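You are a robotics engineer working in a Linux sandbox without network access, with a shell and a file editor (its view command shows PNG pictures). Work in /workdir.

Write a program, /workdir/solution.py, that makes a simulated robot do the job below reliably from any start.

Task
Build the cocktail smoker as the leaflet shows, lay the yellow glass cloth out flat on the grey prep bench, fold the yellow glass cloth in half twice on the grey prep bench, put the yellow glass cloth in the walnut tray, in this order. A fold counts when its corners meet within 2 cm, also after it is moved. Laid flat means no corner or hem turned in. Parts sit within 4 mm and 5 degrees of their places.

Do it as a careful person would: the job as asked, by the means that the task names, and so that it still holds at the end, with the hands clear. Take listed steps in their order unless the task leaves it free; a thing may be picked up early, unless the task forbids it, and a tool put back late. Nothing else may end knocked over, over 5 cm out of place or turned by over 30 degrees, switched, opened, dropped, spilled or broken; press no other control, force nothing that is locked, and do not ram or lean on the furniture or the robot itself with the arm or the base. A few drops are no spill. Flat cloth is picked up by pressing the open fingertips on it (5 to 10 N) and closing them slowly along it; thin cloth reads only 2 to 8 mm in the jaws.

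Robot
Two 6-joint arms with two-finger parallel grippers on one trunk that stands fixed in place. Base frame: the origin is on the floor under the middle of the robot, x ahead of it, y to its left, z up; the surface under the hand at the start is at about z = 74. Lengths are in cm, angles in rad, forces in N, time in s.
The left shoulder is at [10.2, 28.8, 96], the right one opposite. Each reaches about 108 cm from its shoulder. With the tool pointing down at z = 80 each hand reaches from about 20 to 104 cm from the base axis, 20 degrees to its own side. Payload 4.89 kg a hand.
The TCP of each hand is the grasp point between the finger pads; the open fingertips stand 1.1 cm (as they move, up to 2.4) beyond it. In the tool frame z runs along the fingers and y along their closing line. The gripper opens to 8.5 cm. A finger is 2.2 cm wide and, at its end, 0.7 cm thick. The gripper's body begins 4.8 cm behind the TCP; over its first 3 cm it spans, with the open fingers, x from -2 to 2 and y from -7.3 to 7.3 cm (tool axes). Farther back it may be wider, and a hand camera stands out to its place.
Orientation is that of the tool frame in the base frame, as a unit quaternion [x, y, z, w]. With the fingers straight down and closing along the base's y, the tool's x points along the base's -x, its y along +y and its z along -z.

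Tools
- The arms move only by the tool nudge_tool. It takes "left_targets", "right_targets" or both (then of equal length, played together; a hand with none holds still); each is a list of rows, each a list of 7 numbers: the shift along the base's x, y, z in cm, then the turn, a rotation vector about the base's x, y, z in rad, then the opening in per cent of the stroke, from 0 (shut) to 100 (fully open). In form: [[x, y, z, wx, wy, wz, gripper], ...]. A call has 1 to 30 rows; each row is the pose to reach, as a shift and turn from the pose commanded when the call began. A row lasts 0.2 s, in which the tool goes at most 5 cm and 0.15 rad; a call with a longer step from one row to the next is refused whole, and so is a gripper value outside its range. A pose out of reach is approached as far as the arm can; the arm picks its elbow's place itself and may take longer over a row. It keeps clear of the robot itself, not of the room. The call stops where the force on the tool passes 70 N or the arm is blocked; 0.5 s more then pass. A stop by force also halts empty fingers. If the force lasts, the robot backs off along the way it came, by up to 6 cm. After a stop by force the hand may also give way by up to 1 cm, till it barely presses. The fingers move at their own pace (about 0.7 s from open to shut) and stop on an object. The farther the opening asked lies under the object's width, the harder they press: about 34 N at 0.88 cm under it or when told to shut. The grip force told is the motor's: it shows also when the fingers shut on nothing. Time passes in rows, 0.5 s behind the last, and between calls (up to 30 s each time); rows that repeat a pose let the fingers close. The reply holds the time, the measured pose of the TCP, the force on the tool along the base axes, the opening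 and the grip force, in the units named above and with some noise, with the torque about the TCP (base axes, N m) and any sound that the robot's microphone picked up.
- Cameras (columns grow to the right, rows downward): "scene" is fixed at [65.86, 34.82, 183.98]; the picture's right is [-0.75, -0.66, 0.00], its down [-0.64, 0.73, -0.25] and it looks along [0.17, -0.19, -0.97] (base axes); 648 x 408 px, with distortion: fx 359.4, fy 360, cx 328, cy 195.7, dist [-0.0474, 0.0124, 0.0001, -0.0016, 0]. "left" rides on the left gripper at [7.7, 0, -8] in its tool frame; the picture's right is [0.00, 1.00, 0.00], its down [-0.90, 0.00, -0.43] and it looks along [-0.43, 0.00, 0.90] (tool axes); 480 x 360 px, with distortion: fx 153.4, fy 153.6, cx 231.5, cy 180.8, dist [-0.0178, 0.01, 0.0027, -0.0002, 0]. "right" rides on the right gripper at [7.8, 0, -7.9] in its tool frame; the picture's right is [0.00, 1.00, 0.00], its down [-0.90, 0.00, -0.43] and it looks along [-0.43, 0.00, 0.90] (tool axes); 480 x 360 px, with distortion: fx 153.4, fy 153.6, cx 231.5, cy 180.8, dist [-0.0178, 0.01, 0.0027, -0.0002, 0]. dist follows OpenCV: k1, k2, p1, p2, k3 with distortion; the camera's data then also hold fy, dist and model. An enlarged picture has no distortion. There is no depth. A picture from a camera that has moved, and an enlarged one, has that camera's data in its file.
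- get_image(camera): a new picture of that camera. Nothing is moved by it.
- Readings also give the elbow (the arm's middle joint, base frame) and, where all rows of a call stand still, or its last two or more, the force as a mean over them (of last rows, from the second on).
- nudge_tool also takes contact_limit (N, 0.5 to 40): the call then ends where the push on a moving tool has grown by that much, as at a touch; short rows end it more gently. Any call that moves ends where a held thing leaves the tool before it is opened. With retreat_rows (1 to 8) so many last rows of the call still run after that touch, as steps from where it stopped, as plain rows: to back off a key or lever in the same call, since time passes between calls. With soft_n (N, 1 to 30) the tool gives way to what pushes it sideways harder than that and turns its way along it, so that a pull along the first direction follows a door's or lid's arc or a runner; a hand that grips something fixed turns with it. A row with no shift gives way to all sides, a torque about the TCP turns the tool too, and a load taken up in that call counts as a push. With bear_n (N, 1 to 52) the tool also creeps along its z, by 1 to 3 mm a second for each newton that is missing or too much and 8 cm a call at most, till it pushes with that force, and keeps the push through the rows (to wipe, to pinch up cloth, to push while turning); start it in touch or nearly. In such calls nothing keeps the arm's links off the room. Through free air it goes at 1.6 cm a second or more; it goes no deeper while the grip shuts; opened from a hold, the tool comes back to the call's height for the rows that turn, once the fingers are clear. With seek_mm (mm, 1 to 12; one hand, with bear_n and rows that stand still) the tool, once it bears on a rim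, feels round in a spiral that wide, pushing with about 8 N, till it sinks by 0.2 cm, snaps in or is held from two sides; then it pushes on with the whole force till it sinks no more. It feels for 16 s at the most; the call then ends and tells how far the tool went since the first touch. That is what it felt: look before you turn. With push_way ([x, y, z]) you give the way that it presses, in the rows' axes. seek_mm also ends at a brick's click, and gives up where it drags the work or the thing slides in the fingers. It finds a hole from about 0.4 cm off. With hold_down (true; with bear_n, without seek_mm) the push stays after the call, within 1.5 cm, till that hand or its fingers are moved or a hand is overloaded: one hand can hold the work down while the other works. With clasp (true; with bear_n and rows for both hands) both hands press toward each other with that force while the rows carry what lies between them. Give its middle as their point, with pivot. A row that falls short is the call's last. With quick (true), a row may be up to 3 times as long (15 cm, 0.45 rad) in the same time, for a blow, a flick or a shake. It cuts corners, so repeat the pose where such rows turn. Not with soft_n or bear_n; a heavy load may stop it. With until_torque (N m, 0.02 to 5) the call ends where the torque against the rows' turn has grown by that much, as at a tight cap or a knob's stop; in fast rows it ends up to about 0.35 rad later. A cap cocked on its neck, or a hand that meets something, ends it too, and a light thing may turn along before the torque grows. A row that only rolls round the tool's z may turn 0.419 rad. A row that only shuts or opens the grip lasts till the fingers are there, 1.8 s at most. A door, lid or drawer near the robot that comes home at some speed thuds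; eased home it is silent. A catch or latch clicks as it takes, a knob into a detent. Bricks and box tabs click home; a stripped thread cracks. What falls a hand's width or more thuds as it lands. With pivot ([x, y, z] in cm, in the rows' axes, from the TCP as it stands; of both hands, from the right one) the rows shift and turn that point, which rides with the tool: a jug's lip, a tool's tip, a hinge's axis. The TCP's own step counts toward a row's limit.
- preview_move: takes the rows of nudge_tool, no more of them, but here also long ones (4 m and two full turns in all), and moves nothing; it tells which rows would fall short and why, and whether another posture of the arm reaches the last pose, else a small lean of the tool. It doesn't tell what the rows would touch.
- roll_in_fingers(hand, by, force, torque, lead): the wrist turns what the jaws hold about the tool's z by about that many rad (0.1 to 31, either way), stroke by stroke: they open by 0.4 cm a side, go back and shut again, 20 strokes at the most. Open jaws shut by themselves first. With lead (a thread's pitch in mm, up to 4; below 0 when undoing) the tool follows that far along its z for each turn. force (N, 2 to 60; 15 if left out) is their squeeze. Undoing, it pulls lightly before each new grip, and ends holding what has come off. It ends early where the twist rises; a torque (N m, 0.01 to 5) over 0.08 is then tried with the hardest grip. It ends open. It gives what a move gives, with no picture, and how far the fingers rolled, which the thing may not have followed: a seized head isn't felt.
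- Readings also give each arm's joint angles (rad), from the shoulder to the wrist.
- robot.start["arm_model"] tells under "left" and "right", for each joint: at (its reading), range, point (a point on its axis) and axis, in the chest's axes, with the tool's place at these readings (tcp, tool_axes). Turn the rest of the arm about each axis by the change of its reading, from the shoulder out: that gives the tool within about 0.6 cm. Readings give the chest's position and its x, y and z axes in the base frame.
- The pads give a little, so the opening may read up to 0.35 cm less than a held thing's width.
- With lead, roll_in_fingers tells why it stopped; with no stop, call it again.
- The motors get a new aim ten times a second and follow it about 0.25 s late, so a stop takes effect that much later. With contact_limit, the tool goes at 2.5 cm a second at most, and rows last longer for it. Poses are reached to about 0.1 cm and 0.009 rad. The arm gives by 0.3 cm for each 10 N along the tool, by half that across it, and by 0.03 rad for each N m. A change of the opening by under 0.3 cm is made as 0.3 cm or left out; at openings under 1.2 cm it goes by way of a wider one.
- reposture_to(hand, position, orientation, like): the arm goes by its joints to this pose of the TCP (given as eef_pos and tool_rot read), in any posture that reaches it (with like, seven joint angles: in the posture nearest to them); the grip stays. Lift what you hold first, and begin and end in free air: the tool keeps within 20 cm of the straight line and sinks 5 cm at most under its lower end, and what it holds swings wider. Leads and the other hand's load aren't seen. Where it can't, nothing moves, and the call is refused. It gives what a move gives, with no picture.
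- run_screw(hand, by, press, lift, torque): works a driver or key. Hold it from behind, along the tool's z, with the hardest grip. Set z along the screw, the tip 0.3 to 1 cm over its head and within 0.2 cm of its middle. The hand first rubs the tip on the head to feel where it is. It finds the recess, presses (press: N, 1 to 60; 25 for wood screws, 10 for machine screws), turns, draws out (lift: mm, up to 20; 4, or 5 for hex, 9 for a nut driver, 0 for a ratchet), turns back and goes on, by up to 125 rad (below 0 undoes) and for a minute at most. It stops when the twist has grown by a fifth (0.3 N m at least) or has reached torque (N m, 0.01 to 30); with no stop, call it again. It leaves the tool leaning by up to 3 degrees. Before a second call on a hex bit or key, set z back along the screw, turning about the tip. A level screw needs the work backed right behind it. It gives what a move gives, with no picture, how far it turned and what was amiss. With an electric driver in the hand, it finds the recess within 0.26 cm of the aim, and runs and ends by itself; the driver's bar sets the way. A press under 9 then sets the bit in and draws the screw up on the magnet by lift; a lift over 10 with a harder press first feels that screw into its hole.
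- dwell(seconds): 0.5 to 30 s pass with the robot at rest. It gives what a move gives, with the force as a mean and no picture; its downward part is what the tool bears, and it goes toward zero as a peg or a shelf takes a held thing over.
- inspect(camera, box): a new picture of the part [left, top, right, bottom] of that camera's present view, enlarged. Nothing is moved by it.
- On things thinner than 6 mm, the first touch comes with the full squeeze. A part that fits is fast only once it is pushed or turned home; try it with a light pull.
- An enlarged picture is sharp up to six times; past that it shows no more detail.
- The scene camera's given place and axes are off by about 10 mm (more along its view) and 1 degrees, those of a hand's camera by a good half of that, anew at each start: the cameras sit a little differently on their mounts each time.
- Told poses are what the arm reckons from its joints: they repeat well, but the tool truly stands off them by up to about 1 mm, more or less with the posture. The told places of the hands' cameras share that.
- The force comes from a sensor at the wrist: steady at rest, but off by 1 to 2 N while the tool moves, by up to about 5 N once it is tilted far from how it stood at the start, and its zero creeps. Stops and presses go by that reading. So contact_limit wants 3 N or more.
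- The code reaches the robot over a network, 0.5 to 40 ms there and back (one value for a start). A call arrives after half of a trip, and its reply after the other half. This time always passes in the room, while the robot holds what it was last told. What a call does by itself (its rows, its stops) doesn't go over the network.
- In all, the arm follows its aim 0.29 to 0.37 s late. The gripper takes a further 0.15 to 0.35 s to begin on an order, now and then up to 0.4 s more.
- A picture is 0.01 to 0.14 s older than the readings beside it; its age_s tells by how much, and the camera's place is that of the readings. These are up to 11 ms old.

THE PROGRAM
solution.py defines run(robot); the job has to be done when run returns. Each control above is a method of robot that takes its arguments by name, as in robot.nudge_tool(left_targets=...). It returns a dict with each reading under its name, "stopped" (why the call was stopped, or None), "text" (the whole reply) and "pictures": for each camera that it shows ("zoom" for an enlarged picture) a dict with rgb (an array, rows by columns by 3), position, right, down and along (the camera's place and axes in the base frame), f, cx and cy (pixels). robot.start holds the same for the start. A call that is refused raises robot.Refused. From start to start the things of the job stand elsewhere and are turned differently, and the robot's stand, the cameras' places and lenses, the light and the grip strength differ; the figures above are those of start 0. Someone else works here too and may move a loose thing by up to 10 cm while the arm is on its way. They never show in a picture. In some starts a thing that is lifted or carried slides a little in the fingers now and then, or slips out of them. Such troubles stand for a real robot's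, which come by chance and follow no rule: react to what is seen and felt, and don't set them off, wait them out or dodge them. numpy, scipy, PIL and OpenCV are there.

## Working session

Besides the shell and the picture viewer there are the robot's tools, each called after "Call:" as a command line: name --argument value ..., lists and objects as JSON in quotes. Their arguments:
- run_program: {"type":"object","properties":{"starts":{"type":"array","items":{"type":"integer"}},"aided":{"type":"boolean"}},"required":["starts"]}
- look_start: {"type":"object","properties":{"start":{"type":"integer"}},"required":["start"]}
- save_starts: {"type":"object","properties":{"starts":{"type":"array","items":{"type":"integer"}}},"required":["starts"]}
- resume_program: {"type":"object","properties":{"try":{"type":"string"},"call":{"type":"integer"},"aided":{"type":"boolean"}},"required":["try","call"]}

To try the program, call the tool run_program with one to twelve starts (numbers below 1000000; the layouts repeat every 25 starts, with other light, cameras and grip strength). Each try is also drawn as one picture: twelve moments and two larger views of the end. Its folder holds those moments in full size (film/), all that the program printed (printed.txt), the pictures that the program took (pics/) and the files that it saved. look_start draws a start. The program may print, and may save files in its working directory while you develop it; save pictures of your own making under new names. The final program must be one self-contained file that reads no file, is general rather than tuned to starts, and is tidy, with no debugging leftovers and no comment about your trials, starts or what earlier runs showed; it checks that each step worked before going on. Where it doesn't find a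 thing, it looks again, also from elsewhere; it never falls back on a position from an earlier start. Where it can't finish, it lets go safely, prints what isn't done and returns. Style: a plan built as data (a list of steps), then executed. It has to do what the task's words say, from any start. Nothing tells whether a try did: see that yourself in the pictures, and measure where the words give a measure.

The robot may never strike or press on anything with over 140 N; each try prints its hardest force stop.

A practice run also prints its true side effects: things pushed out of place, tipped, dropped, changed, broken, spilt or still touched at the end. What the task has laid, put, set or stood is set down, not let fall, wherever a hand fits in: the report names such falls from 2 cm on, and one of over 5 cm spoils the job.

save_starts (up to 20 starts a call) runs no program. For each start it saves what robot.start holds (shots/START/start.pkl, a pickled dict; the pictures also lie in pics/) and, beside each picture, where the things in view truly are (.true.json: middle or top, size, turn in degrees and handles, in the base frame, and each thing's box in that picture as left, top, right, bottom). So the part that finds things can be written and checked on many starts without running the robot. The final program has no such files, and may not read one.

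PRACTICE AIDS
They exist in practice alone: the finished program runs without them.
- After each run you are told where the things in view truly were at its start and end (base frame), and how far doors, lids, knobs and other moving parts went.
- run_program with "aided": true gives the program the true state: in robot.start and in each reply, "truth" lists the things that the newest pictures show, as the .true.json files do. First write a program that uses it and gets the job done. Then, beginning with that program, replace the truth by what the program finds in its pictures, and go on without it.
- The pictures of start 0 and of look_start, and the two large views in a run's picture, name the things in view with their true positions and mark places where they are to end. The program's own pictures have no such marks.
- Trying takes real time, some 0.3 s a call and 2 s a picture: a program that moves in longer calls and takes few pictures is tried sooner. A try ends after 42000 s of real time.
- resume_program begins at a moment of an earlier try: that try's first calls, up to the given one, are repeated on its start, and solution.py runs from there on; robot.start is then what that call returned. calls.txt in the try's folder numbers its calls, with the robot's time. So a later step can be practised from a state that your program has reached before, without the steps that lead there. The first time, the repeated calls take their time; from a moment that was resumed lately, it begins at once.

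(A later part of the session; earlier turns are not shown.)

View /workdir/view/a.png

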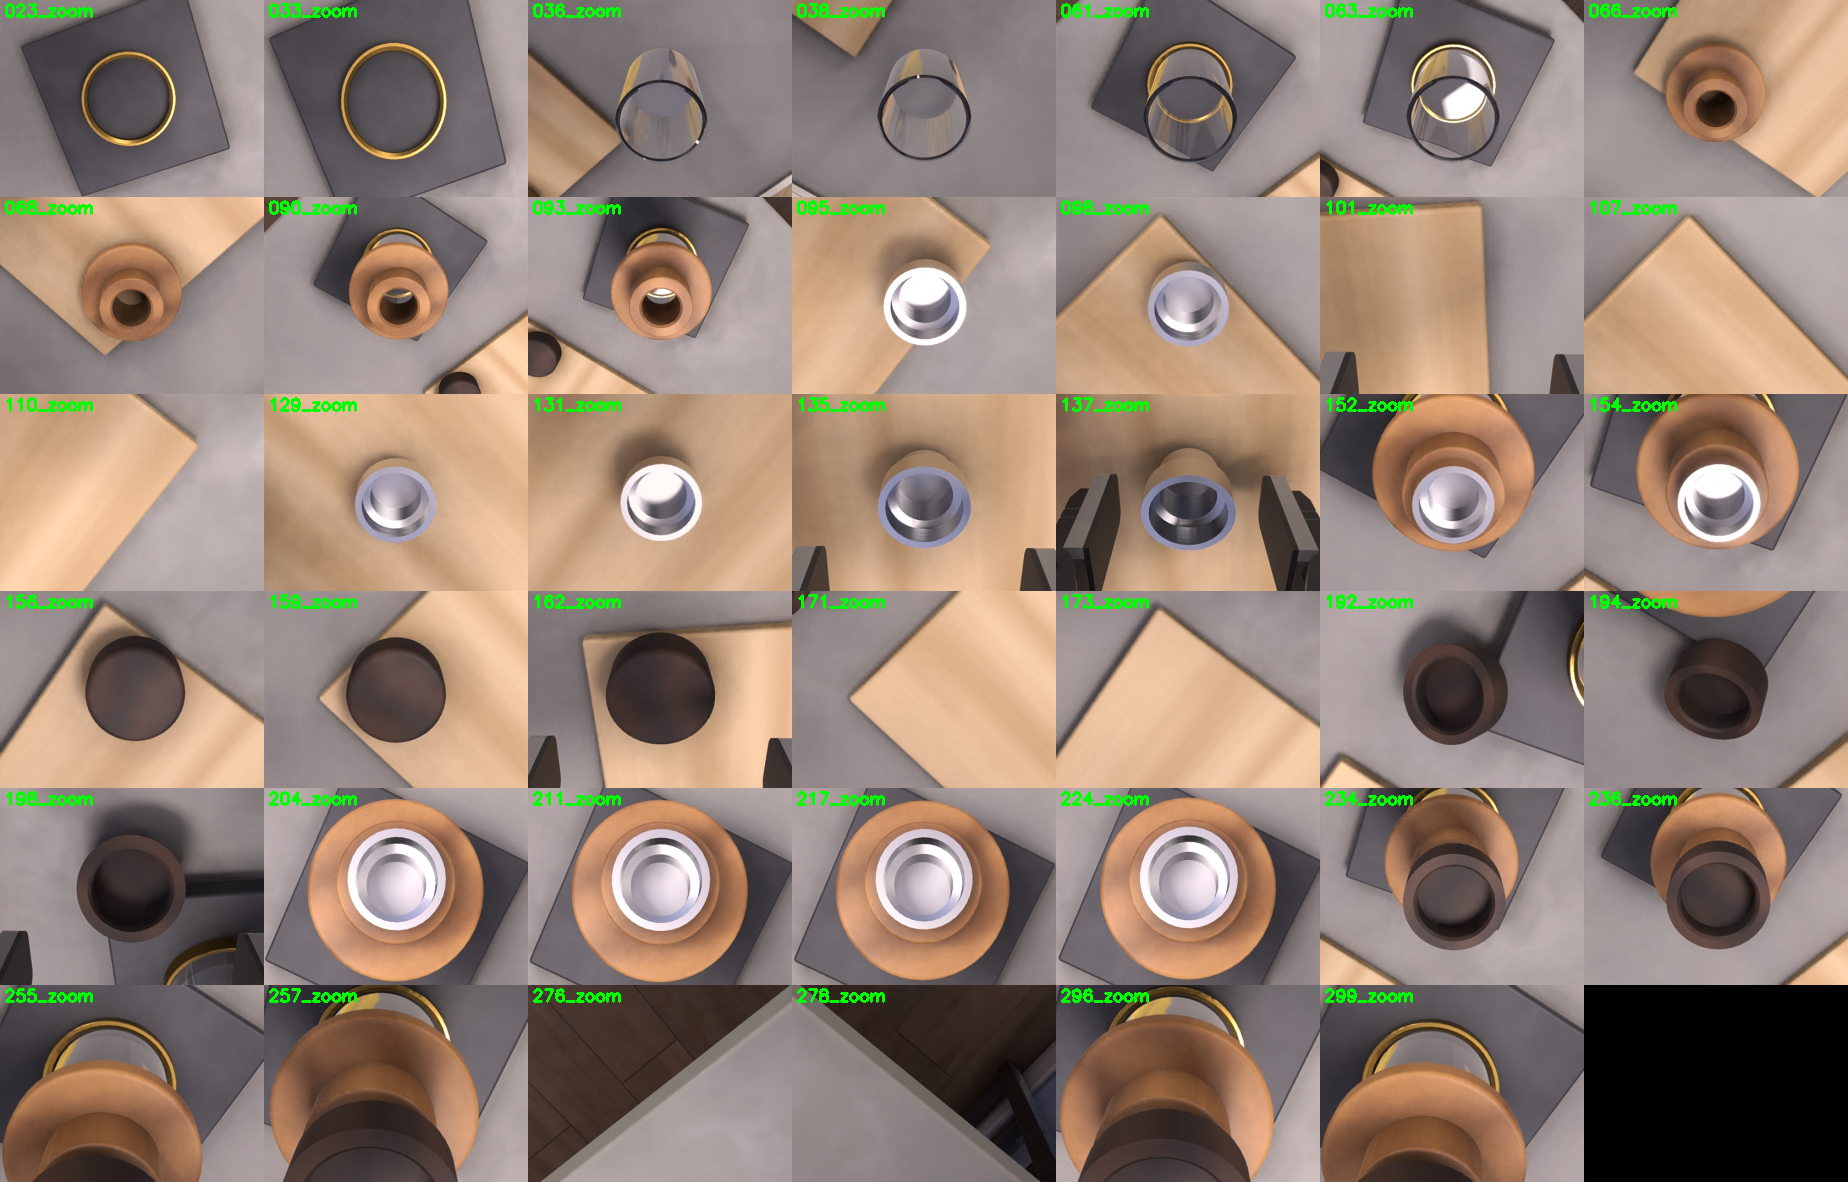

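```bash
cd /workdir; wc -l src/*.py; cat src/a_base.py src/b_picture.py
```

```text
   75 src/a_base.py
   80 src/b_picture.py
  226 src/c_parts.py
  181 src/d_arms.py
  260 src/e_smoker.py
  165 src/f_view.py
  462 src/g_cloth.py
   61 src/h_plan.py
 1510 total
"""Builds the cocktail smoker, lays the glass cloth flat, folds it twice and puts it in the tray.

Lengths are in cm, angles in rad, forces in N; places are in the robot's base frame.
"""
from dataclasses import dataclass, replace
from functools import cached_property
from typing import Callable

import cv2
import numpy as np
from scipy import ndimage
from scipy.spatial.transform import Rotation

LEFT, RIGHT = HANDS = ("left", "right")
BENCH = 74.0
UP = np.array([0.0, 0.0, 1.0])
ARM_BASE = {LEFT: np.array([6.0, 42.0, 96.0]), RIGHT: np.array([6.0, -42.0, 96.0])}


class Trouble(Exception):
    """A step can't be finished."""


# ---------------------------------------------------------------- geometry

def vec(*values):
    return np.array(values, float)


def norm(v):
    return np.linalg.norm(v, axis=-1)


def unit(v):
    return v / np.maximum(norm(v), 1e-9)[..., None]


def level(v):
    """The horizontal part of a vector."""
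    return vec(v[0], v[1], 0)


def at_height(point, z):
    return vec(point[0], point[1], z)


def heading(angle):
    return vec(np.cos(angle), np.sin(angle), 0)


def bearing(v):
    return np.arctan2(v[1], v[0])


def wrap(angle, period=2 * np.pi):
    return (angle + period / 2) % period - period / 2


def angle_between(a, b):
    return np.arctan2(norm(np.cross(a, b)), a @ b)


def turn(rotation_vector):
    return Rotation.from_rotvec(rotation_vector).as_matrix()


def swing(a, b):
    """The rotation vector of the shortest turn from direction a to direction b."""
    return unit(np.cross(a, b)) * angle_between(a, b)


def leaning(angle, toward):
    """The unit vector that leans from the vertical by an angle toward a bearing."""
    return np.cos(angle) * UP + np.sin(angle) * heading(toward)


# ---------------------------------------------------------------- pictures

@dataclass
class Picture:
    """A picture without distortion; the columns of axes are its right, down and along."""
    rgb: np.ndarray
    eye: np.ndarray
    axes: np.ndarray
    f: float
    centre: np.ndarray

    @staticmethod
    def of(shot):
        axes = Rotation.from_matrix(np.column_stack([shot[k] for k in ("right", "down", "along")])).as_matrix()
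        return Picture(np.asarray(shot["rgb"]), vec(*shot["position"]), axes, shot["f"], vec(shot["cx"], shot["cy"]))

    def mounted(self, error):
        """The picture with its camera's place corrected by a shift and a turn in its own axes."""
        return replace(self, eye=self.eye + self.axes @ error[:3], axes=self.axes @ turn(error[3:]))

    def pixels(self, points):
        local = (points - self.eye) @ self.axes
        return self.centre + self.f * local[..., :2] / np.maximum(local[..., 2:], 0.1)

    def on_level(self, pixels, z):
        """Where the rays through pixels meet the height z."""
        flat = (np.asarray(pixels, float) - self.centre) / self.f
        rays = np.concatenate([flat, np.ones_like(flat[..., :1])], -1) @ self.axes.T
        return self.eye + rays * (z - self.eye[2]) / rays[..., 2:]

    def shows(self, points):
        pixels = self.pixels(points)
        return ((pixels > 1) & (pixels < np.array(self.rgb.shape[1::-1]) - 2)).all(-1)

    @cached_property
    def edges(self):
        """Thin edges, each as its strength (0 to 1) times the unit vector of twice its bearing."""
        smooth = cv2.GaussianBlur(np.sqrt(self.rgb.astype(np.float32) + 10), (0, 0), 1.0)
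        dx, dy = (cv2.Sobel(smooth, cv2.CV_32F, i, 1 - i) / 8 for i in (1, 0))
        tensor = np.dstack([(dx * dx - dy * dy).mean(2), (2 * dx * dy).mean(2)])
        soft = np.hypot(*(cv2.GaussianBlur(d, (0, 0), 3.5) for d in (dx, dy)))
        crisp = np.sqrt(norm(tensor)) - np.sqrt((soft ** 2).mean(2))
        faint = max(0.04, 4 * np.sqrt(np.median(norm(tensor))))
        dx, dy = ((d * 30 / faint).astype(np.int16) for d in (dx, dy))
        strength = (cv2.Canny(dx, dy, 20, 30, L2gradient=True) > 0) * (crisp / faint - 0.4).clip(0, 1)
        return (unit(tensor) * strength[..., None]).astype(np.float32)

    @cached_property
    def shades(self):
        """Lightness, red over green and green over blue, as logarithms."""
        log = np.log(cv2.GaussianBlur(self.rgb.astype(np.float32), (0, 0), 0.8) + 4)
        return np.dstack([log.mean(2), log[..., 0] - log[..., 1], log[..., 1] - log[..., 2]])

    @cached_property
    def tints(self):
        """The shades against the grey of the bench, for a picture that shows mostly bench."""
        return self.shades - np.median(self.shades[::4, ::4], axis=(0, 1))


def sample(image, pixels):
    """An image's values at a grid of pixels; zero outside it."""
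    return cv2.remap(image, pixels.astype(np.float32), None, cv2.INTER_LINEAR)


def mosaic(plain, tiles):
    """Joins enlarged pictures of one view, at the exposure of that view's plain picture."""
    f = tiles[0].f
    corners = np.array([((vec(*t.rgb.shape[1::-1]) - 1) * k - t.centre) * f / t.f for t in tiles for k in (0, 1)])
    centre = -corners.min(0)
    size = (corners.max(0) + centre).astype(int)
    grid = np.dstack(np.meshgrid(np.arange(size[0]), np.arange(size[1]))) - centre
    joined = sample(plain.rgb.astype(np.float32), grid * plain.f / f + plain.centre)
    for tile in tiles:
        pixels = grid * tile.f / f + tile.centre
        inside = ((pixels >= 0) & (pixels <= vec(*tile.rgb.shape[1::-1]) - 1)).all(-1)
        values = sample(tile.rgb.astype(np.float32), pixels)[inside]
        joined[inside] = values * np.median(joined[inside][::7] / (values[::7] + 1), axis=0)
    return replace(tiles[0], rgb=joined.clip(0, 255).astype(np.uint8), centre=centre)
```

```bash
cd /workdir; cat src/c_parts.py
```

```text
# ---------------------------------------------------------------- the smoker's parts, and finding them

@dataclass(frozen=True)
class Part:
    """A turned part. Its profile lists corners (radius, height, rounding), up the outside first.
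    From above it shows as a ring or disc (inner radius, outer radius, height) of pixels that have its looks,
    and it counts as found where close pictures show the share proof of its outline."""
    name: str
    profile: tuple
    spot: tuple
    looks: Callable
    proof: float

    @property
    def height(self):
        return max(corner[1] for corner in self.profile)

    @property
    def radius(self):
        return max(corner[0] for corner in self.profile)

    @cached_property
    def solid(self):
        """Its section, a little thinned, by height and radius in cells of 0.1 mm."""
        mask = np.zeros((1000, 1000), np.uint8)
        cv2.fillPoly(mask, [np.round(100 * np.array(self.profile)[:, :2]).astype(np.int32) + [0, 100]], 1)
        return ndimage.distance_transform_edt(mask) > 2 + 42 * max(corner[2] for corner in self.profile)


@dataclass
class Pose:
    """Where a part is; support is the share of its outline that the pictures show there."""
    foot: np.ndarray
    axis: np.ndarray
    support: float = 0.0

    def at(self, height):
        return self.foot + height * self.axis

    @property
    def tilt(self):
        return angle_between(self.axis, UP)


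def golden(light, red, yellow):
    return yellow > 0.25


def dark_line(light, red, yellow):
    return (ndimage.grey_closing(light, 9) - light > 0.25) & (yellow < 0.2)


def oaken(light, red, yellow):
    return (red > 0.2) & (yellow > 0.15) & (yellow < 0.6)


def glinting(light, red, yellow):
    contrast = ndimage.maximum_filter(light, 9) - ndimage.minimum_filter(light, 9)
    return (contrast / 0.4).clip(0, 1) * (yellow < 0.06) * (red < 0.06)


def dark_brown(light, red, yellow):
    return (light < -0.3) & (red > 0.06) & (yellow < 0.18)


RING = Part("slate's ring", ((3.28, 0, 0), (3.28, 0.79, 0), (3.1, 0.8, 0), (2.9, 0.56, 0), (2.9, 0, 0)),
            (2.8, 3.4, 2.1), golden, 0.8)
GLASS = Part("glass", ((2.8, 0.08, 0), (2.85, 7.42, 0), (2.61, 7.48, 0), (2.56, 1.0, 0), (0, 1.0, 0), (0, 0, 0)),
             (2.4, 3.0, 8.0), dark_line, 0.6)
TOP = Part("oak top", ((2.45, 0, 0), (2.45, 0.8, 0), (3.6, 0.8, 0), (3.6, 1.8, 0.2), (2.1, 1.82, 0),
                       (2.1, 4.2, 0.15), (1.42, 4.2, 0), (1.28, 4.02, 0), (1.28, 0, 0)),
           (0, 3.6, 2.7), oaken, 0.6)
CUP = Part("burner cup", ((1.05, 0, 0), (1.2, 0.17, 0), (1.2, 1.6, 0), (1.6, 1.58, 0), (1.6, 2.7, 0), (1.33, 2.7, 0),
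                          (1.33, 1.9, 0), (1.03, 1.7, 0), (1.03, 0.2, 0), (0, 0.2, 0), (0, 0, 0)),
           (0, 1.6, 2.8), glinting, 0.6)
LID = Part("lid", ((2.24, 0, 0), (2.25, 1.96, 0.3), (0, 2.0, 0), (0, 1.3, 0), (1.8, 1.3, 0), (1.8, 0, 0)),
           (0, 2.3, 1.9), dark_brown, 0.65)


COARSE, FINE = (0.4, 0.2, 0.12), (0.12, 0.06, 0.03)


def outline(part, pose, eye):
    """Points and directions of the part's edges and silhouettes that can be seen from eye."""
    toward = eye - pose.foot
    side = unit(np.cross(pose.axis, toward + 1e-6))
    frame = np.column_stack([np.cross(side, pose.axis), side, pose.axis])
    eye = toward @ frame
    points, directions = [], []
    for (radius, z, rounding), (next_radius, next_z, _) in zip(part.profile, part.profile[1:] + part.profile[:1]):
        angles = np.linspace(0, 2 * np.pi, int(20 * radius), endpoint=False)
        radial = np.column_stack([np.cos(angles), np.sin(angles), 0 * angles])
        along = np.cross(UP, radial)
        core = (radius - rounding) * radial + (z - rounding) * UP
        graze = unit(np.cross(along, eye - core))
        slope = (graze * (radial + UP)).sum(1, keepdims=True)
        points.append(core + rounding * np.where(np.abs(slope) >= 1, graze * np.sign(slope), unit(radial + UP)))
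        directions.append(along)
        if abs(next_radius - radius) < 0.1 and radius < eye[0]:
            heights = np.arange(z + 0.15, next_z - 0.1, 0.3)[:, None] * UP
            for angle in np.arccos(radius / eye[0]) * vec(1, -1):
                points.append(radius * heading(angle) + heights)
                directions.append(np.tile(UP, (len(heights), 1)))
    points, directions = np.concatenate(points), np.concatenate(directions)
    rays = points[:, None] + unit(eye - points)[:, None] * np.arange(0.1, 8, 0.15)[:, None]
    cells = (100 * np.stack([rays[..., 2] + 1, norm(rays[..., :2])])).astype(int).clip(0, 999)
    seen = ~part.solid[cells[0], cells[1]].any(1)
    return pose.foot + points[seen] @ frame.T, directions[seen] @ frame.T


def edge_offsets(picture, points, directions, blur):
    """For each point, the direction in which it moves across its edge in the picture,
    how far the picture's edge lies off that way, and how clearly it shows."""
    rays = points - picture.eye
    across = unit(np.cross(directions, rays))
    pixels = picture.pixels(points)
    tangent = unit(picture.pixels(points + 0.01 * directions) - pixels)
    normal = tangent[:, ::-1] * [1, -1]
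    pixels_per_cm = ((picture.pixels(points + 0.01 * across) - pixels) * normal).sum(1) / 0.01
    width = max(1.2, blur * np.median(np.abs(pixels_per_cm)))
    steps = np.arange(-int(2.5 * width), int(2.5 * width) + 1)
    edges = sample(picture.edges, pixels[:, None] + steps[:, None] * normal[:, None])
    twice = np.column_stack([normal[:, 0] ** 2 - normal[:, 1] ** 2, 2 * normal[:, 0] * normal[:, 1]])
    agreement = (unit(edges) * twice[:, None]).sum(2).clip(0) ** 4
    weights = norm(edges) * agreement * np.exp(-0.5 * (steps / width) ** 2)
    total = weights.sum(1)
    return across, weights @ steps / (total + 1e-6) / pixels_per_cm, np.minimum(total / 0.6, 1)


def fit(part, pictures, pose, blurs=FINE, tilting=True, floor=0.0):
    """Draws a pose onto the edges in the pictures, from coarse to fine; what lies below floor is hidden."""
    support = 0.0
    for blur in np.repeat(blurs, 4):
        middle = pose.at(part.height / 2)
        rows, offsets, weights = [], [], []
        for picture in pictures:
            points, directions = outline(part, pose, picture.eye)
            bare = points[:, 2] > floor
            seen = picture.shows(points) & bare
            if seen.sum() < 0.4 * bare.sum() + 10:
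                return replace(pose, support=0.0)
            across, offset, weight = edge_offsets(picture, points[seen], directions[seen], blur)
            rows.append(np.hstack([across, np.cross(points[seen] - middle, across) * tilting]))
            offsets.append(offset)
            weights.append(weight)
        rows, offsets, weights = (np.concatenate(x) for x in (rows, offsets, weights))
        step = np.linalg.solve(rows.T * weights @ rows + 0.3 * np.eye(6), rows.T * weights @ offsets)
        axis = turn(step[3:]) @ pose.axis
        support = weights.mean()
        pose = Pose(middle + step[:3] - axis * part.height / 2, axis)
    return replace(pose, support=support)


def spots(part, picture, count):
    """The places within the left arm's reach that look most like the part, each with how much it does."""
    inner, outer, height = part.spot
    cell = 0.15
    x, y = np.meshgrid(np.arange(52, 112, cell), np.arange(-10, 90, cell), indexing="ij")
    grid = np.dstack([x, y, np.full_like(x, BENCH + height)])
    likeness = sample(part.looks(*np.moveaxis(picture.tints, 2, 0)).astype(np.float32), picture.pixels(grid))
    r = norm(np.dstack(np.mgrid[-40:41, -40:41])) * cell
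    on, off = (r >= inner) & (r < outer), (r < inner - 0.6) | (r > outer + 0.6) & (r < outer + 1.8)
    response = cv2.filter2D(likeness, -1, on / on.sum() - off / off.sum())
    response *= picture.shows(grid) & (norm((grid - ARM_BASE[LEFT])[..., :2]) < 103)
    peaks = (response == ndimage.maximum_filter(response, 25)) & (response > 0.06)
    best = np.argsort(-response[peaks])[:count]
    return zip(grid[peaks][best], response[peaks][best])


def attitudes(part):
    """The axes from which a fit starts: upright, leaning on an edge, and lying."""
    lying = np.radians(76) if part is CUP else np.pi / 2
    around = np.arange(8) * np.pi / 4
    return [UP] + [leaning(0.3, a) for a in around[::2]] + [leaning(lying, a) for a in around] * (part in (CUP, GLASS))


def lowest_point(part, pose):
    return min(pose.at(z)[2] - radius * np.sin(pose.tilt) for radius, z, _ in part.profile)


def resting(part, axis, picture, point, height):
    """The part on the bench with that axis, so that the picture shows its axis at that height on point."""
    z = BENCH + 0.45 - lowest_point(part, Pose(-height * axis, axis))
    return Pose(picture.on_level(picture.pixels(point), z) - height * axis, axis)


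def best_fit(part, pictures, guesses, floor=0.0):
    """The best pose that the guesses lead to."""
    tilting, blurs = part is not RING, np.array(COARSE) * min(1, part.radius / 2.5)
    rough = sorted((fit(part, pictures, guess, blurs, tilting, floor) for guess in guesses), key=lambda p: -p.support)
    return max((fit(part, pictures, pose, FINE, tilting, floor) for pose in rough[:4] + guesses[:1]),
               key=lambda pose: pose.support)


def search(part, pictures):
    """Likely poses of a part anywhere on the bench, best first."""
    found = []
    for picture in pictures:
        for point, likeness in spots(part, picture, 3):
            if part is RING:
                pose = best_fit(part, [picture], [Pose(point - part.height * UP, UP)])
            else:
                height = min(part.spot[2] - 0.5, part.height)
                guesses = [resting(part, axis, picture, point, height) for axis in attitudes(part)]
                pose = best_fit(part, [p for p in pictures if p.shows(point)], guesses)
            if pose.support > 0.5 * part.proof:
                found.append((pose.support * likeness ** 0.5, pose))
    poses = [pose for _, pose in sorted(found, key=lambda entry: -entry[0])]
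    return [pose for i, pose in enumerate(poses) if all(norm(pose.foot - other.foot) > 3 for other in poses[:i])]


def mount_error(pictures, rings):
    """The error of a hand camera's mount that reconciles where its pictures show one and the same ring.
    Also gives the ring's pose and the largest disagreement left, in cm."""
    rows, values = [], []
    for picture, ring in zip(pictures, rings):
        seen = (ring.at(RING.height) - picture.eye) @ picture.axes
        trust = np.eye(3) - 0.85 * np.outer(unit(seen), unit(seen))
        rows.append(trust @ np.column_stack([np.eye(3), np.cross(np.eye(3), seen).T, -picture.axes.T, seen]))
        values.append(-trust @ (seen + picture.eye @ picture.axes))
    rows, values = np.vstack(rows), np.concatenate(values)
    keep_small = np.diag([0.025] * 3 + [2.0] * 3 + [0] * 3 + [5.0])
    solution = np.linalg.solve(rows.T @ rows + keep_small ** 2, rows.T @ values)
    return solution[:6], Pose(solution[6:9] - RING.height * UP, UP), np.abs(rows @ solution - values).max()
```

```bash
cd /workdir; cat src/d_arms.py
```

```text
# ---------------------------------------------------------------- the arms

STROKE = 8.5
FINGERS_DOWN = np.diag([-1.0, 1.0, -1.0])
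CLEAR_HEIGHT = BENCH + 20


def finger_length(opening):
    """How far the fingertips stand beyond the TCP."""
    return 2.4 - 1.3 * ((opening - 0.5) / 8) ** 2


@dataclass(frozen=True)
class Aim:
    """A pose of the tool: fingers down, turned by yaw, then leaned by a horizontal rotation vector."""
    tcp: np.ndarray
    yaw: float = 0.0
    lean: np.ndarray = (0.0, 0.0, 0.0)

    @staticmethod
    def of(tcp, axes, yaw_near=0.0):
        lean = swing(-UP, axes[:, 2])
        yaw = bearing(-turn(-lean) @ axes[:, 0])
        return Aim(tcp, yaw_near + wrap(yaw - yaw_near), lean)

    @cached_property
    def axes(self):
        return turn(self.lean) @ turn(self.yaw * UP) @ FINGERS_DOWN

    def point(self, local):
        return self.tcp + local @ self.axes.T

    def moved(self, shift):
        return replace(self, tcp=self.tcp + shift)

    def raised_to(self, z):
        return self.moved(max(0, z - self.tcp[2]) * UP)

    def toward(self, other, share):
        mix = [(1 - share) * np.asarray(a) + share * np.asarray(b)
               for a, b in ((self.tcp, other.tcp), (self.yaw, other.yaw), (self.lean, other.lean))]
        return Aim(*mix)


def spare_reach(hand, aim):
    """How much farther the arm could stretch, or its wrist sink toward the bench, with the tool at this aim."""
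    wrist = aim.point(vec(0, 0, -24.2)) - ARM_BASE[hand]
    outward = heading(bearing(wrist) + np.arcsin(min(1, 13.4 / norm(wrist[:2]))) * (1 if hand == LEFT else -1))
    wrist = wrist - 10 * unit(np.cross(aim.axes[:, 2], np.cross(UP, outward)))
    stretch = 81.7 - np.hypot(wrist @ outward, wrist[2])
    x, _, z = ARM_BASE[hand] + wrist
    return min(stretch, max(z - (BENCH + 10), 47 - x))


def within_reach(hand, aim, pivot=0.0, spare=1.0, level_jaws=False):
    """The aim, leaned outward about a point on the tool's axis as little as the arm needs;
    with level_jaws only about the jaws' closing line."""
    pivot = vec(0, 0, pivot)
    outward = np.cross(-UP, unit(level(aim.tcp - ARM_BASE[hand])))
    if level_jaws:
        outward = aim.axes[:, 1] * np.sign(aim.axes[:, 1] @ outward)
    for angle in np.arange(0, 0.8 if level_jaws else 1.2, 0.02):
        axes = turn(angle * outward) @ aim.axes
        leaned = Aim.of(aim.point(pivot) - axes @ pivot, axes, aim.yaw)
        if spare_reach(hand, leaned) > spare:
            return leaned
    raise Trouble(f"the {hand} hand can't reach {np.round(aim.tcp)}")


class Arms:
    """The robot's two hands and their cameras."""

    def __init__(self, robot):
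        self.robot = robot
        self.aim, self.opening, self.force = {}, {}, {}
        self.read(robot.start)
        self.grip = dict(self.opening)
        self.mount = {hand: np.zeros(6) for hand in HANDS}
        self.cameras = {}
        for hand in HANDS:
            picture, aim = self.plain(hand), self.aim[hand]
            self.cameras[hand] = replace(picture, eye=(picture.eye - aim.tcp) @ aim.axes, axes=aim.axes.T @ picture.axes)

    def read(self, reply):
        for hand, sign in zip(HANDS, (1, -1)):
            joints = reply[f"{hand}_joint angles"]
            axes = Rotation.from_quat(reply[f"{hand}_tool_rot"]).as_matrix()
            self.aim[hand] = Aim.of(vec(*reply[f"{hand}_eef_pos"]), axes, sign * (joints[6] - joints[0]))
            self.opening[hand] = reply[f"{hand}_opening"]
            self.force[hand] = vec(*reply.get(f"{hand}_mean force", reply[f"{hand}_contact_force"]))

    def play(self, rows, **options):
        """Plays rows (aim, opening) for each hand named; tells why they were stopped, if they were."""
        for first in range(0, max(map(len, rows.values())), 30):
            targets = {}
            for hand, all_rows in rows.items():
                start = self.aim[hand] if first == 0 else all_rows[first - 1][0]
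                targets[f"{hand}_targets"] = [
                    [*map(float, aim.tcp - start.tcp),
                     *map(float, Rotation.from_matrix(aim.axes @ start.axes.T).as_rotvec()),
                     float(np.clip(100 * opening / STROKE, 0, 100))]
                    for aim, opening in all_rows[first:first + 30]]
                self.grip[hand] = all_rows[first:first + 30][-1][1]
            reply = self.robot.nudge_tool(**targets, **options)
            self.read(reply)
            if reply["stopped"]:
                return reply["stopped"]
        return None

    def follow(self, way, pace=4.0, rest=1, **options):
        """Moves through a list of {hand: aim} at pace cm a row; tells why it was stopped, if it was."""
        last = {hand: self.aim[hand] for hand in way[0]}
        rows = {hand: [] for hand in last}
        for goals in way:
            count = int(np.ceil(max(max(norm(goal.tcp - last[hand].tcp) / pace, 0.01,
                                        np.hypot(goal.yaw - last[hand].yaw, norm(np.subtract(goal.lean, last[hand].lean))) / 0.12)
                                    for hand, goal in goals.items())))
            for hand, goal in goals.items():
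                rows[hand] += [(last[hand].toward(goal, (i + 1) / count), self.grip[hand]) for i in range(count)]
            last = goals
        return self.play({hand: r + r[-1:] * rest for hand, r in rows.items()}, **options)

    def move(self, hand, *aims, **options):
        return self.follow([{hand: aim} for aim in aims], **options)

    def travel(self, hand, aim, height=CLEAR_HEIGHT, pace=4.0):
        """Goes to an aim over everything lower than the TCP at that height."""
        ends = [within_reach(hand, end.raised_to(height), spare=0.3) for end in (self.aim[hand], aim)]
        return self.move(hand, *ends, aim, pace=pace, rest=2)

    def feel(self, hand, aim, pace, force=4.0):
        """Moves toward an aim till something is touched; tells how far short of it the hand is."""
        self.move(hand, aim, pace=pace, rest=0, contact_limit=force)
        return norm(aim.tcp - self.aim[hand].tcp)

    def jaws(self, opening, *hands):
        self.play({hand: [(self.aim[hand], opening)] for hand in hands})

    def press(self, aims, force, openings):
        """Bears down with the fingertips while the hands follow {hand: aims} and the jaws those openings."""
        return self.play({hand: list(zip(way, openings)) for hand, way in aims.items()},
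                         bear_n=force, push_way=[0, 0, -1])

    def plain(self, hand):
        return Picture.of(self.robot.get_image(camera=hand)["pictures"][hand])

    def zoom(self, hand, box):
        return Picture.of(self.robot.inspect(camera=hand, box=[int(x) for x in box])["pictures"]["zoom"])

    def camera(self, hand):
        """The hand's camera as it stands, without a new picture."""
        camera, aim = self.cameras[hand], self.aim[hand]
        return replace(camera, eye=aim.point(camera.eye), axes=aim.axes @ camera.axes).mounted(self.mount[hand])

    def close_up(self, hand, point, radius):
        """An enlarged picture of what lies within radius of a point."""
        camera = self.camera(hand)
        half = camera.f * radius / max(norm(point - camera.eye) - radius / 2, 1)
        size = vec(*camera.rgb.shape[1::-1])
        middle = camera.pixels(point).clip(20, size - 20)
        return self.zoom(hand, [*(middle - half).clip(0), *np.minimum(middle + half, size)]).mounted(self.mount[hand])

    def overview(self, hand):
        """A sharp picture of all that the camera sees above the fingers."""
        height, width = self.cameras[hand].rgb.shape[:2]
        tiles = [self.zoom(hand, vec(column, row, column + 1, row + 1) * np.tile([width, height], 2) / 3)
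                 for row in range(2) for column in range(3)]
        return mosaic(self.plain(hand), tiles).mounted(self.mount[hand])

    def viewpoint(self, hand, point, distance, toward, slant, pitch, roll=0.0):
        """The aim from which the camera sees a point from that distance, looking toward a bearing at a slant
        from the vertical, with the tool pitched and rolled so much; both slant more where reach is short."""
        for more in np.arange(0, 1, 0.05):
            lean = -(pitch + more) * heading(toward + np.pi / 2) + roll * heading(toward)
            eye = point + distance * leaning(slant + more, toward + np.pi)
            aim = Aim(eye - Aim(eye, toward, lean).axes @ self.cameras[hand].eye, toward, lean)
            if spare_reach(hand, aim) > 1:
                return aim
        raise Trouble(f"the {hand} camera can't get near {np.round(point)}")
```

```bash
cd /workdir; cat src/e_smoker.py
```

```text
# ---------------------------------------------------------------- building the smoker

@dataclass(frozen=True)
class Fitting:
    """How a part goes onto its base: its foot's height over the base's foot when seated, the width
    and height at which the jaws hold it, and how far the fingertips pass that place."""
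    part: Part
    base: Part
    seat: float
    width: float
    grip_height: float
    depth: float


SLATE_RADIUS, SLATE_THICKNESS = 8.5, 1.4
OVERVIEWS = (Aim(vec(82, 34, 105)), Aim(vec(84, 54, 105)), Aim(vec(82, 22, 104), 1.2), Aim(vec(82, 56, 104), -1.2))
RING_VIEWS = ((24, 0, 0.1, -0.2, 0), (20, -1.5, 0.35, 0.05, 0.25), (20, 1.5, 0.35, 0.05, -0.25),
              (20, 0, 0.7, 0.17, 0), (30, 0, 0, 0, 0))


def hand_shape(opening):
    """The hand as balls (x, y, z, radius) in the tool frame."""
    half, tip = opening / 2, finger_length(opening)
    finger = [(x, half + 0.35, z, 0.4) for x in (-0.8, 0, 0.8) for z in (tip - 0.4, tip - 1.6)]
    finger += [(0, half + 1.0, -2, 1.3), (0, half + 1.6, -4.2, 1.6), (0, 5.3, -6.5, 2.2), (0, 1.8, -6.8, 2.2)]
    body = [(0, 0, -11, 4.5), (0, 0, -17, 5), (4.5, 0, -9.5, 2.5), (7.7, 0, -9, 2.8)]
    return np.array(finger + [(x, -y, z, r) for x, y, z, r in finger] + body)


def distance_to_cylinder(points, pose, radius, height):
    z = (points - pose.foot) @ pose.axis
    r = norm(points - pose.foot - z[:, None] * pose.axis)
    return np.hypot((r - radius).clip(0), (np.abs(z - height / 2) - height / 2).clip(0))


class Smoker:
    """Stacks the smoker's parts on the slate with the left hand."""

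    def __init__(self, arms):
        self.arms = arms
        self.poses = {}
        self.taken_at = None

    # Seeing

    def overviews(self, aims):
        pictures = []
        for aim in aims:
            self.arms.travel(LEFT, aim)
            pictures.append(self.arms.overview(LEFT))
        return pictures

    def survey(self):
        """Finds the slate, trues the camera's mount on its ring and notes where the other parts are."""
        for aims in (OVERVIEWS[:2], OVERVIEWS[2:], OVERVIEWS[:2]):
            pictures = self.overviews(aims)
            if any(self.true_camera(ring) for ring in search(RING, pictures)[:2]):
                pictures = [picture.mounted(self.arms.mount[LEFT]) for picture in pictures]
                for part in (GLASS, TOP, CUP, LID):
                    for pose in search(part, pictures)[:1]:
                        self.poses[part] = pose
                return
        raise Trouble("the slate wasn't found")

    def true_camera(self, ring):
        pictures, rings = [], []
        point = at_height(ring.foot, BENCH + SLATE_THICKNESS + RING.height)
        for view in RING_VIEWS:
            self.arms.travel(LEFT, self.arms.viewpoint(LEFT, point, *view), BENCH + 13)
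            pictures.append(self.arms.close_up(LEFT, point, 6))
            rings += search(RING, pictures[-1:])[:1]
            if len(rings) < len(pictures) or rings[-1].support < RING.proof:
                return False
        error, ring, disagreement = mount_error(pictures, rings)
        if disagreement < 0.12:
            self.arms.mount[LEFT], self.poses[RING] = error, ring
        return disagreement < 0.12

    def floor_under(self, pose):
        """The height below which a part with this pose is hidden by the parts that it sits in."""
        return max([0] + [other.at(part.height)[2] - 0.3 for part, other in self.poses.items()
                          if norm(level(other.foot - pose.foot)) < 1.5 and other.foot[2] < pose.foot[2] - 1])

    def examine(self, part, guess):
        """The part's pose from two close views of where it is thought to be, or None if it isn't there."""
        middle = guess.at(part.height / 2)
        pictures = []
        for side in (0.7, -0.7) if self.arms.aim[LEFT].yaw > 0 else (-0.7, 0.7):
            aim = self.arms.viewpoint(LEFT, middle, 23 + part.height / 2, side, 0.35, 0.05)
            self.arms.travel(LEFT, within_reach(LEFT, aim.raised_to(self.clear_height())), self.clear_height())
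            pictures.append(self.arms.close_up(LEFT, middle, part.radius + part.height / 4 + 1.5))
        axes = [guess.axis] + (attitudes(part) if part is not RING else [])
        floor = self.floor_under(guess)
        pose = best_fit(part, pictures, [Pose(middle - axis * part.height / 2, axis) for axis in axes], floor)
        if pose.tilt < 0.07:
            upright = Pose(pose.at(part.height / 2) - UP * part.height / 2, UP)
            pose = fit(part, pictures, upright, FINE[1:], False, floor)
        return pose if pose.support > part.proof else None

    def locate(self, part):
        """Looks where the part was last, then over the whole bench, then over it from elsewhere."""
        for aims in ((), OVERVIEWS[:2], OVERVIEWS[2:], OVERVIEWS[:2]):
            guesses = search(part, self.overviews(aims))[:3] if aims else [self.poses[part]] if part in self.poses else []
            for guess in guesses:
                pose = self.examine(part, guess)
                if pose:
                    self.poses[part] = pose
                    return pose
            self.poses.pop(part, None)
        raise Trouble(f"the {part.name} wasn't found")

    def stays(self, part):
        """Whether one more picture from where the hand stands shows the part where it was."""
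        known = self.poses[part]
        picture = self.arms.close_up(LEFT, known.at(part.height / 2), part.radius + part.height / 4 + 1)
        seen = fit(part, [picture], known, (0.2, *FINE), False, self.floor_under(known))
        return seen.support > 0.75 * part.proof and norm(level(seen.foot - known.foot)) < 0.25

    # Planning

    def clear_height(self):
        """The TCP's height at which the hand, with what it holds, passes over all the parts."""
        tops = [max(pose.at(part.height)[2], BENCH + 8.5) for part, pose in self.poses.items()]
        return max(tops + [BENCH + 8.5]) + (4.5 if self.arms.opening[LEFT] > 8 else 9)

    def clearance(self, aim, opening, part):
        """The gap between the hand and the other parts, the bench, and whatever stands behind the parts."""
        shape = hand_shape(opening)
        points = aim.point(shape[:, :3])
        gaps = [distance_to_cylinder(points, pose, other.radius, other.height)
                for other, pose in self.poses.items() if other is not part]
        slate = Pose(self.poses[RING].at(-SLATE_THICKNESS), UP)
        gaps += [distance_to_cylinder(points, slate, SLATE_RADIUS, SLATE_THICKNESS) + 0.8,
                 points[:, 2] - BENCH + 0.8, max(100, self.poses[part].foot[0] + 7) - points[:, 0]]
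        return (np.array(gaps) - shape[:, 3]).min()

    def plan_grasp(self, fitting, pose):
        """The aim and opening to take the part across its axis, as nearly along it as reach and neighbours allow."""
        opening = min(STROKE, fitting.width + 2)
        across = unit(np.cross(pose.axis, heading(bearing(pose.axis) + 1e-3) if pose.tilt < 0.5 else UP))
        choices = []
        for spin in np.arange(24) * np.pi / 12:
            closing = turn(spin * pose.axis) @ across
            for skew in np.arange(-10, 11) * 0.14:
                fingers = turn(skew * closing) @ -pose.axis
                tcp = pose.at(fitting.grip_height) + (fitting.depth - finger_length(fitting.width)) * fingers
                aim = Aim.of(tcp, np.column_stack([np.cross(closing, fingers), closing, fingers]))
                if abs(aim.yaw) > 2.4 or norm(aim.lean) > 0.7 or abs(closing[2]) > 0.15:
                    continue
                if min(spare_reach(LEFT, aim), spare_reach(LEFT, aim.moved(-5 * fingers))) < 0.5:
                    continue
                gap = self.clearance(aim, opening, fitting.part)
                cost = 3 * abs(skew) + 1.5 * norm(aim.lean) + 8 * norm(aim.lean) ** 3 + 0.3 * abs(aim.yaw)
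                if gap > 0:
                    choices.append((cost + 4 * abs(closing[2]) + 2 * max(0, 1.5 - gap) ** 2, aim))
        return min(choices, key=lambda choice: choice[0], default=(0, None))[1], opening

    def seat_of(self, fitting):
        return self.poses[fitting.base].at(fitting.seat)

    def plan_placing(self, fitting, held):
        """The aim that seats the part upright; held is its pose in the tool frame."""
        now = self.arms.aim[LEFT]
        upright = turn(swing(now.axes @ held.axis, UP)) @ now.axes
        choices = []
        for spin in np.arange(-12, 12) * np.pi / 12:
            axes = turn(spin * UP) @ upright
            aim = Aim.of(self.seat_of(fitting) - axes @ held.foot, axes)
            if abs(aim.yaw) < 2.6 and spare_reach(LEFT, aim.moved(5 * UP)) > 2:
                choices.append((0.2 * abs(aim.yaw - now.yaw) + 0.25 * abs(aim.yaw) - 3 * axes[0, 2], aim))
        if not choices:
            raise Trouble(f"the {fitting.part.name} can't be turned upright over its place")
        return min(choices, key=lambda choice: choice[0])[1]

    # Handling

    def holds(self, fitting):
        return abs(self.arms.opening[LEFT] - fitting.width) < 0.45

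    def let_go(self, opening):
        """Opens the jaws and draws the fingers back from between the parts."""
        arms = self.arms
        arms.jaws(opening, LEFT)
        away = unit(UP - arms.aim[LEFT].axes[:, 2])
        arms.move(LEFT, within_reach(LEFT, arms.aim[LEFT].moved(6 * away), spare=0.2), pace=2)
        arms.jaws(STROKE, LEFT)

    def pick(self, fitting, pose):
        """Takes the part; gives its pose in the tool frame, or None if it wasn't got."""
        arms, part = self.arms, fitting.part
        aim, opening = self.plan_grasp(fitting, pose)
        if aim is None:
            del self.poses[part]
            return None
        back = -aim.axes[:, 2]
        arms.travel(LEFT, aim.moved(5 * back), self.clear_height())
        arms.jaws(opening, LEFT)
        if self.stays(part) and arms.feel(LEFT, aim, 0.5) < 0.8 and self.stays(part):
            if norm(aim.tcp - arms.aim[LEFT].tcp) > 0.25:
                arms.move(LEFT, arms.aim[LEFT].moved(0.3 * back))
            arms.jaws(0, LEFT)
            if self.holds(fitting):
                aim = self.taken_at = arms.aim[LEFT]
                foot, axis = (pose.foot - aim.tcp) @ aim.axes, pose.axis @ aim.axes
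                return Pose(foot * [1, 0, 1], unit(axis * [1, 0, 1]))
        self.let_go(opening)
        return None

    def place(self, fitting, held):
        """Carries the part to its base and lowers it till it bears there. Ends early if it slips out."""
        arms, part, base = self.arms, fitting.part, fitting.base
        mouth = base.height - fitting.seat
        others = [pose.at(other.height)[2] for other, pose in self.poses.items() if other is not part]
        height = max(others) + 2 + norm(held.foot)
        arms.move(LEFT, arms.aim[LEFT].moved(1.5 * UP), pace=0.8, rest=0)
        for attempt in range(4):
            aim = self.plan_placing(fitting, held)
            if self.holds(fitting):
                arms.travel(LEFT, aim.moved((mouth + 2.5) * UP + 7 * heading(aim.yaw)), height, pace=3)
            if not self.holds(fitting):
                return
            if norm(aim.lean) < 0.5 and not self.stays(base):
                self.locate(base)
                continue
            arms.move(LEFT, aim.moved((mouth + 2.5) * UP), aim.moved((mouth + 1.2) * UP), pace=2, rest=2)
            if not self.holds(fitting):
                return
            arms.move(LEFT, aim.moved((mouth + 0.8) * UP), rest=2)
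            short = arms.feel(LEFT, aim.moved(-0.4 * UP), 0.2) - 0.4
            if short < 0.6 * mouth or attempt == 3:
                break
            arms.move(LEFT, aim.moved((mouth + 2.5) * UP), pace=1)
        self.poses[part] = Pose(self.seat_of(fitting), UP)
        self.let_go(fitting.width + 1.6)

    def put_back(self):
        """Sets a part that is still in the hand down where it was taken."""
        arms = self.arms
        if arms.grip[LEFT] == 0 and arms.opening[LEFT] > 2:
            arms.travel(LEFT, self.taken_at.moved(2 * UP), self.clear_height(), pace=3)
            arms.feel(LEFT, self.taken_at.moved(-0.4 * UP), 0.3)
            self.let_go(min(STROKE, arms.opening[LEFT] + 1.6))

    def is_seated(self, fitting, pose):
        offset = pose.foot - self.seat_of(fitting)
        return norm(offset[:2]) < 0.35 and abs(offset[2]) < 0.3 and pose.tilt < 0.07

    def add(self, fitting):
        """Puts a part on its base, and again till it is seen to sit there."""
        for _ in range(7):
            pose = self.locate(fitting.part)
            if self.is_seated(fitting, pose):
                return
            held = self.pick(fitting, pose)
            if held:
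                self.place(fitting, held)
                self.arms.jaws(STROKE, LEFT)
        raise Trouble(f"the {fitting.part.name} doesn't sit on the {fitting.base.name}")
```

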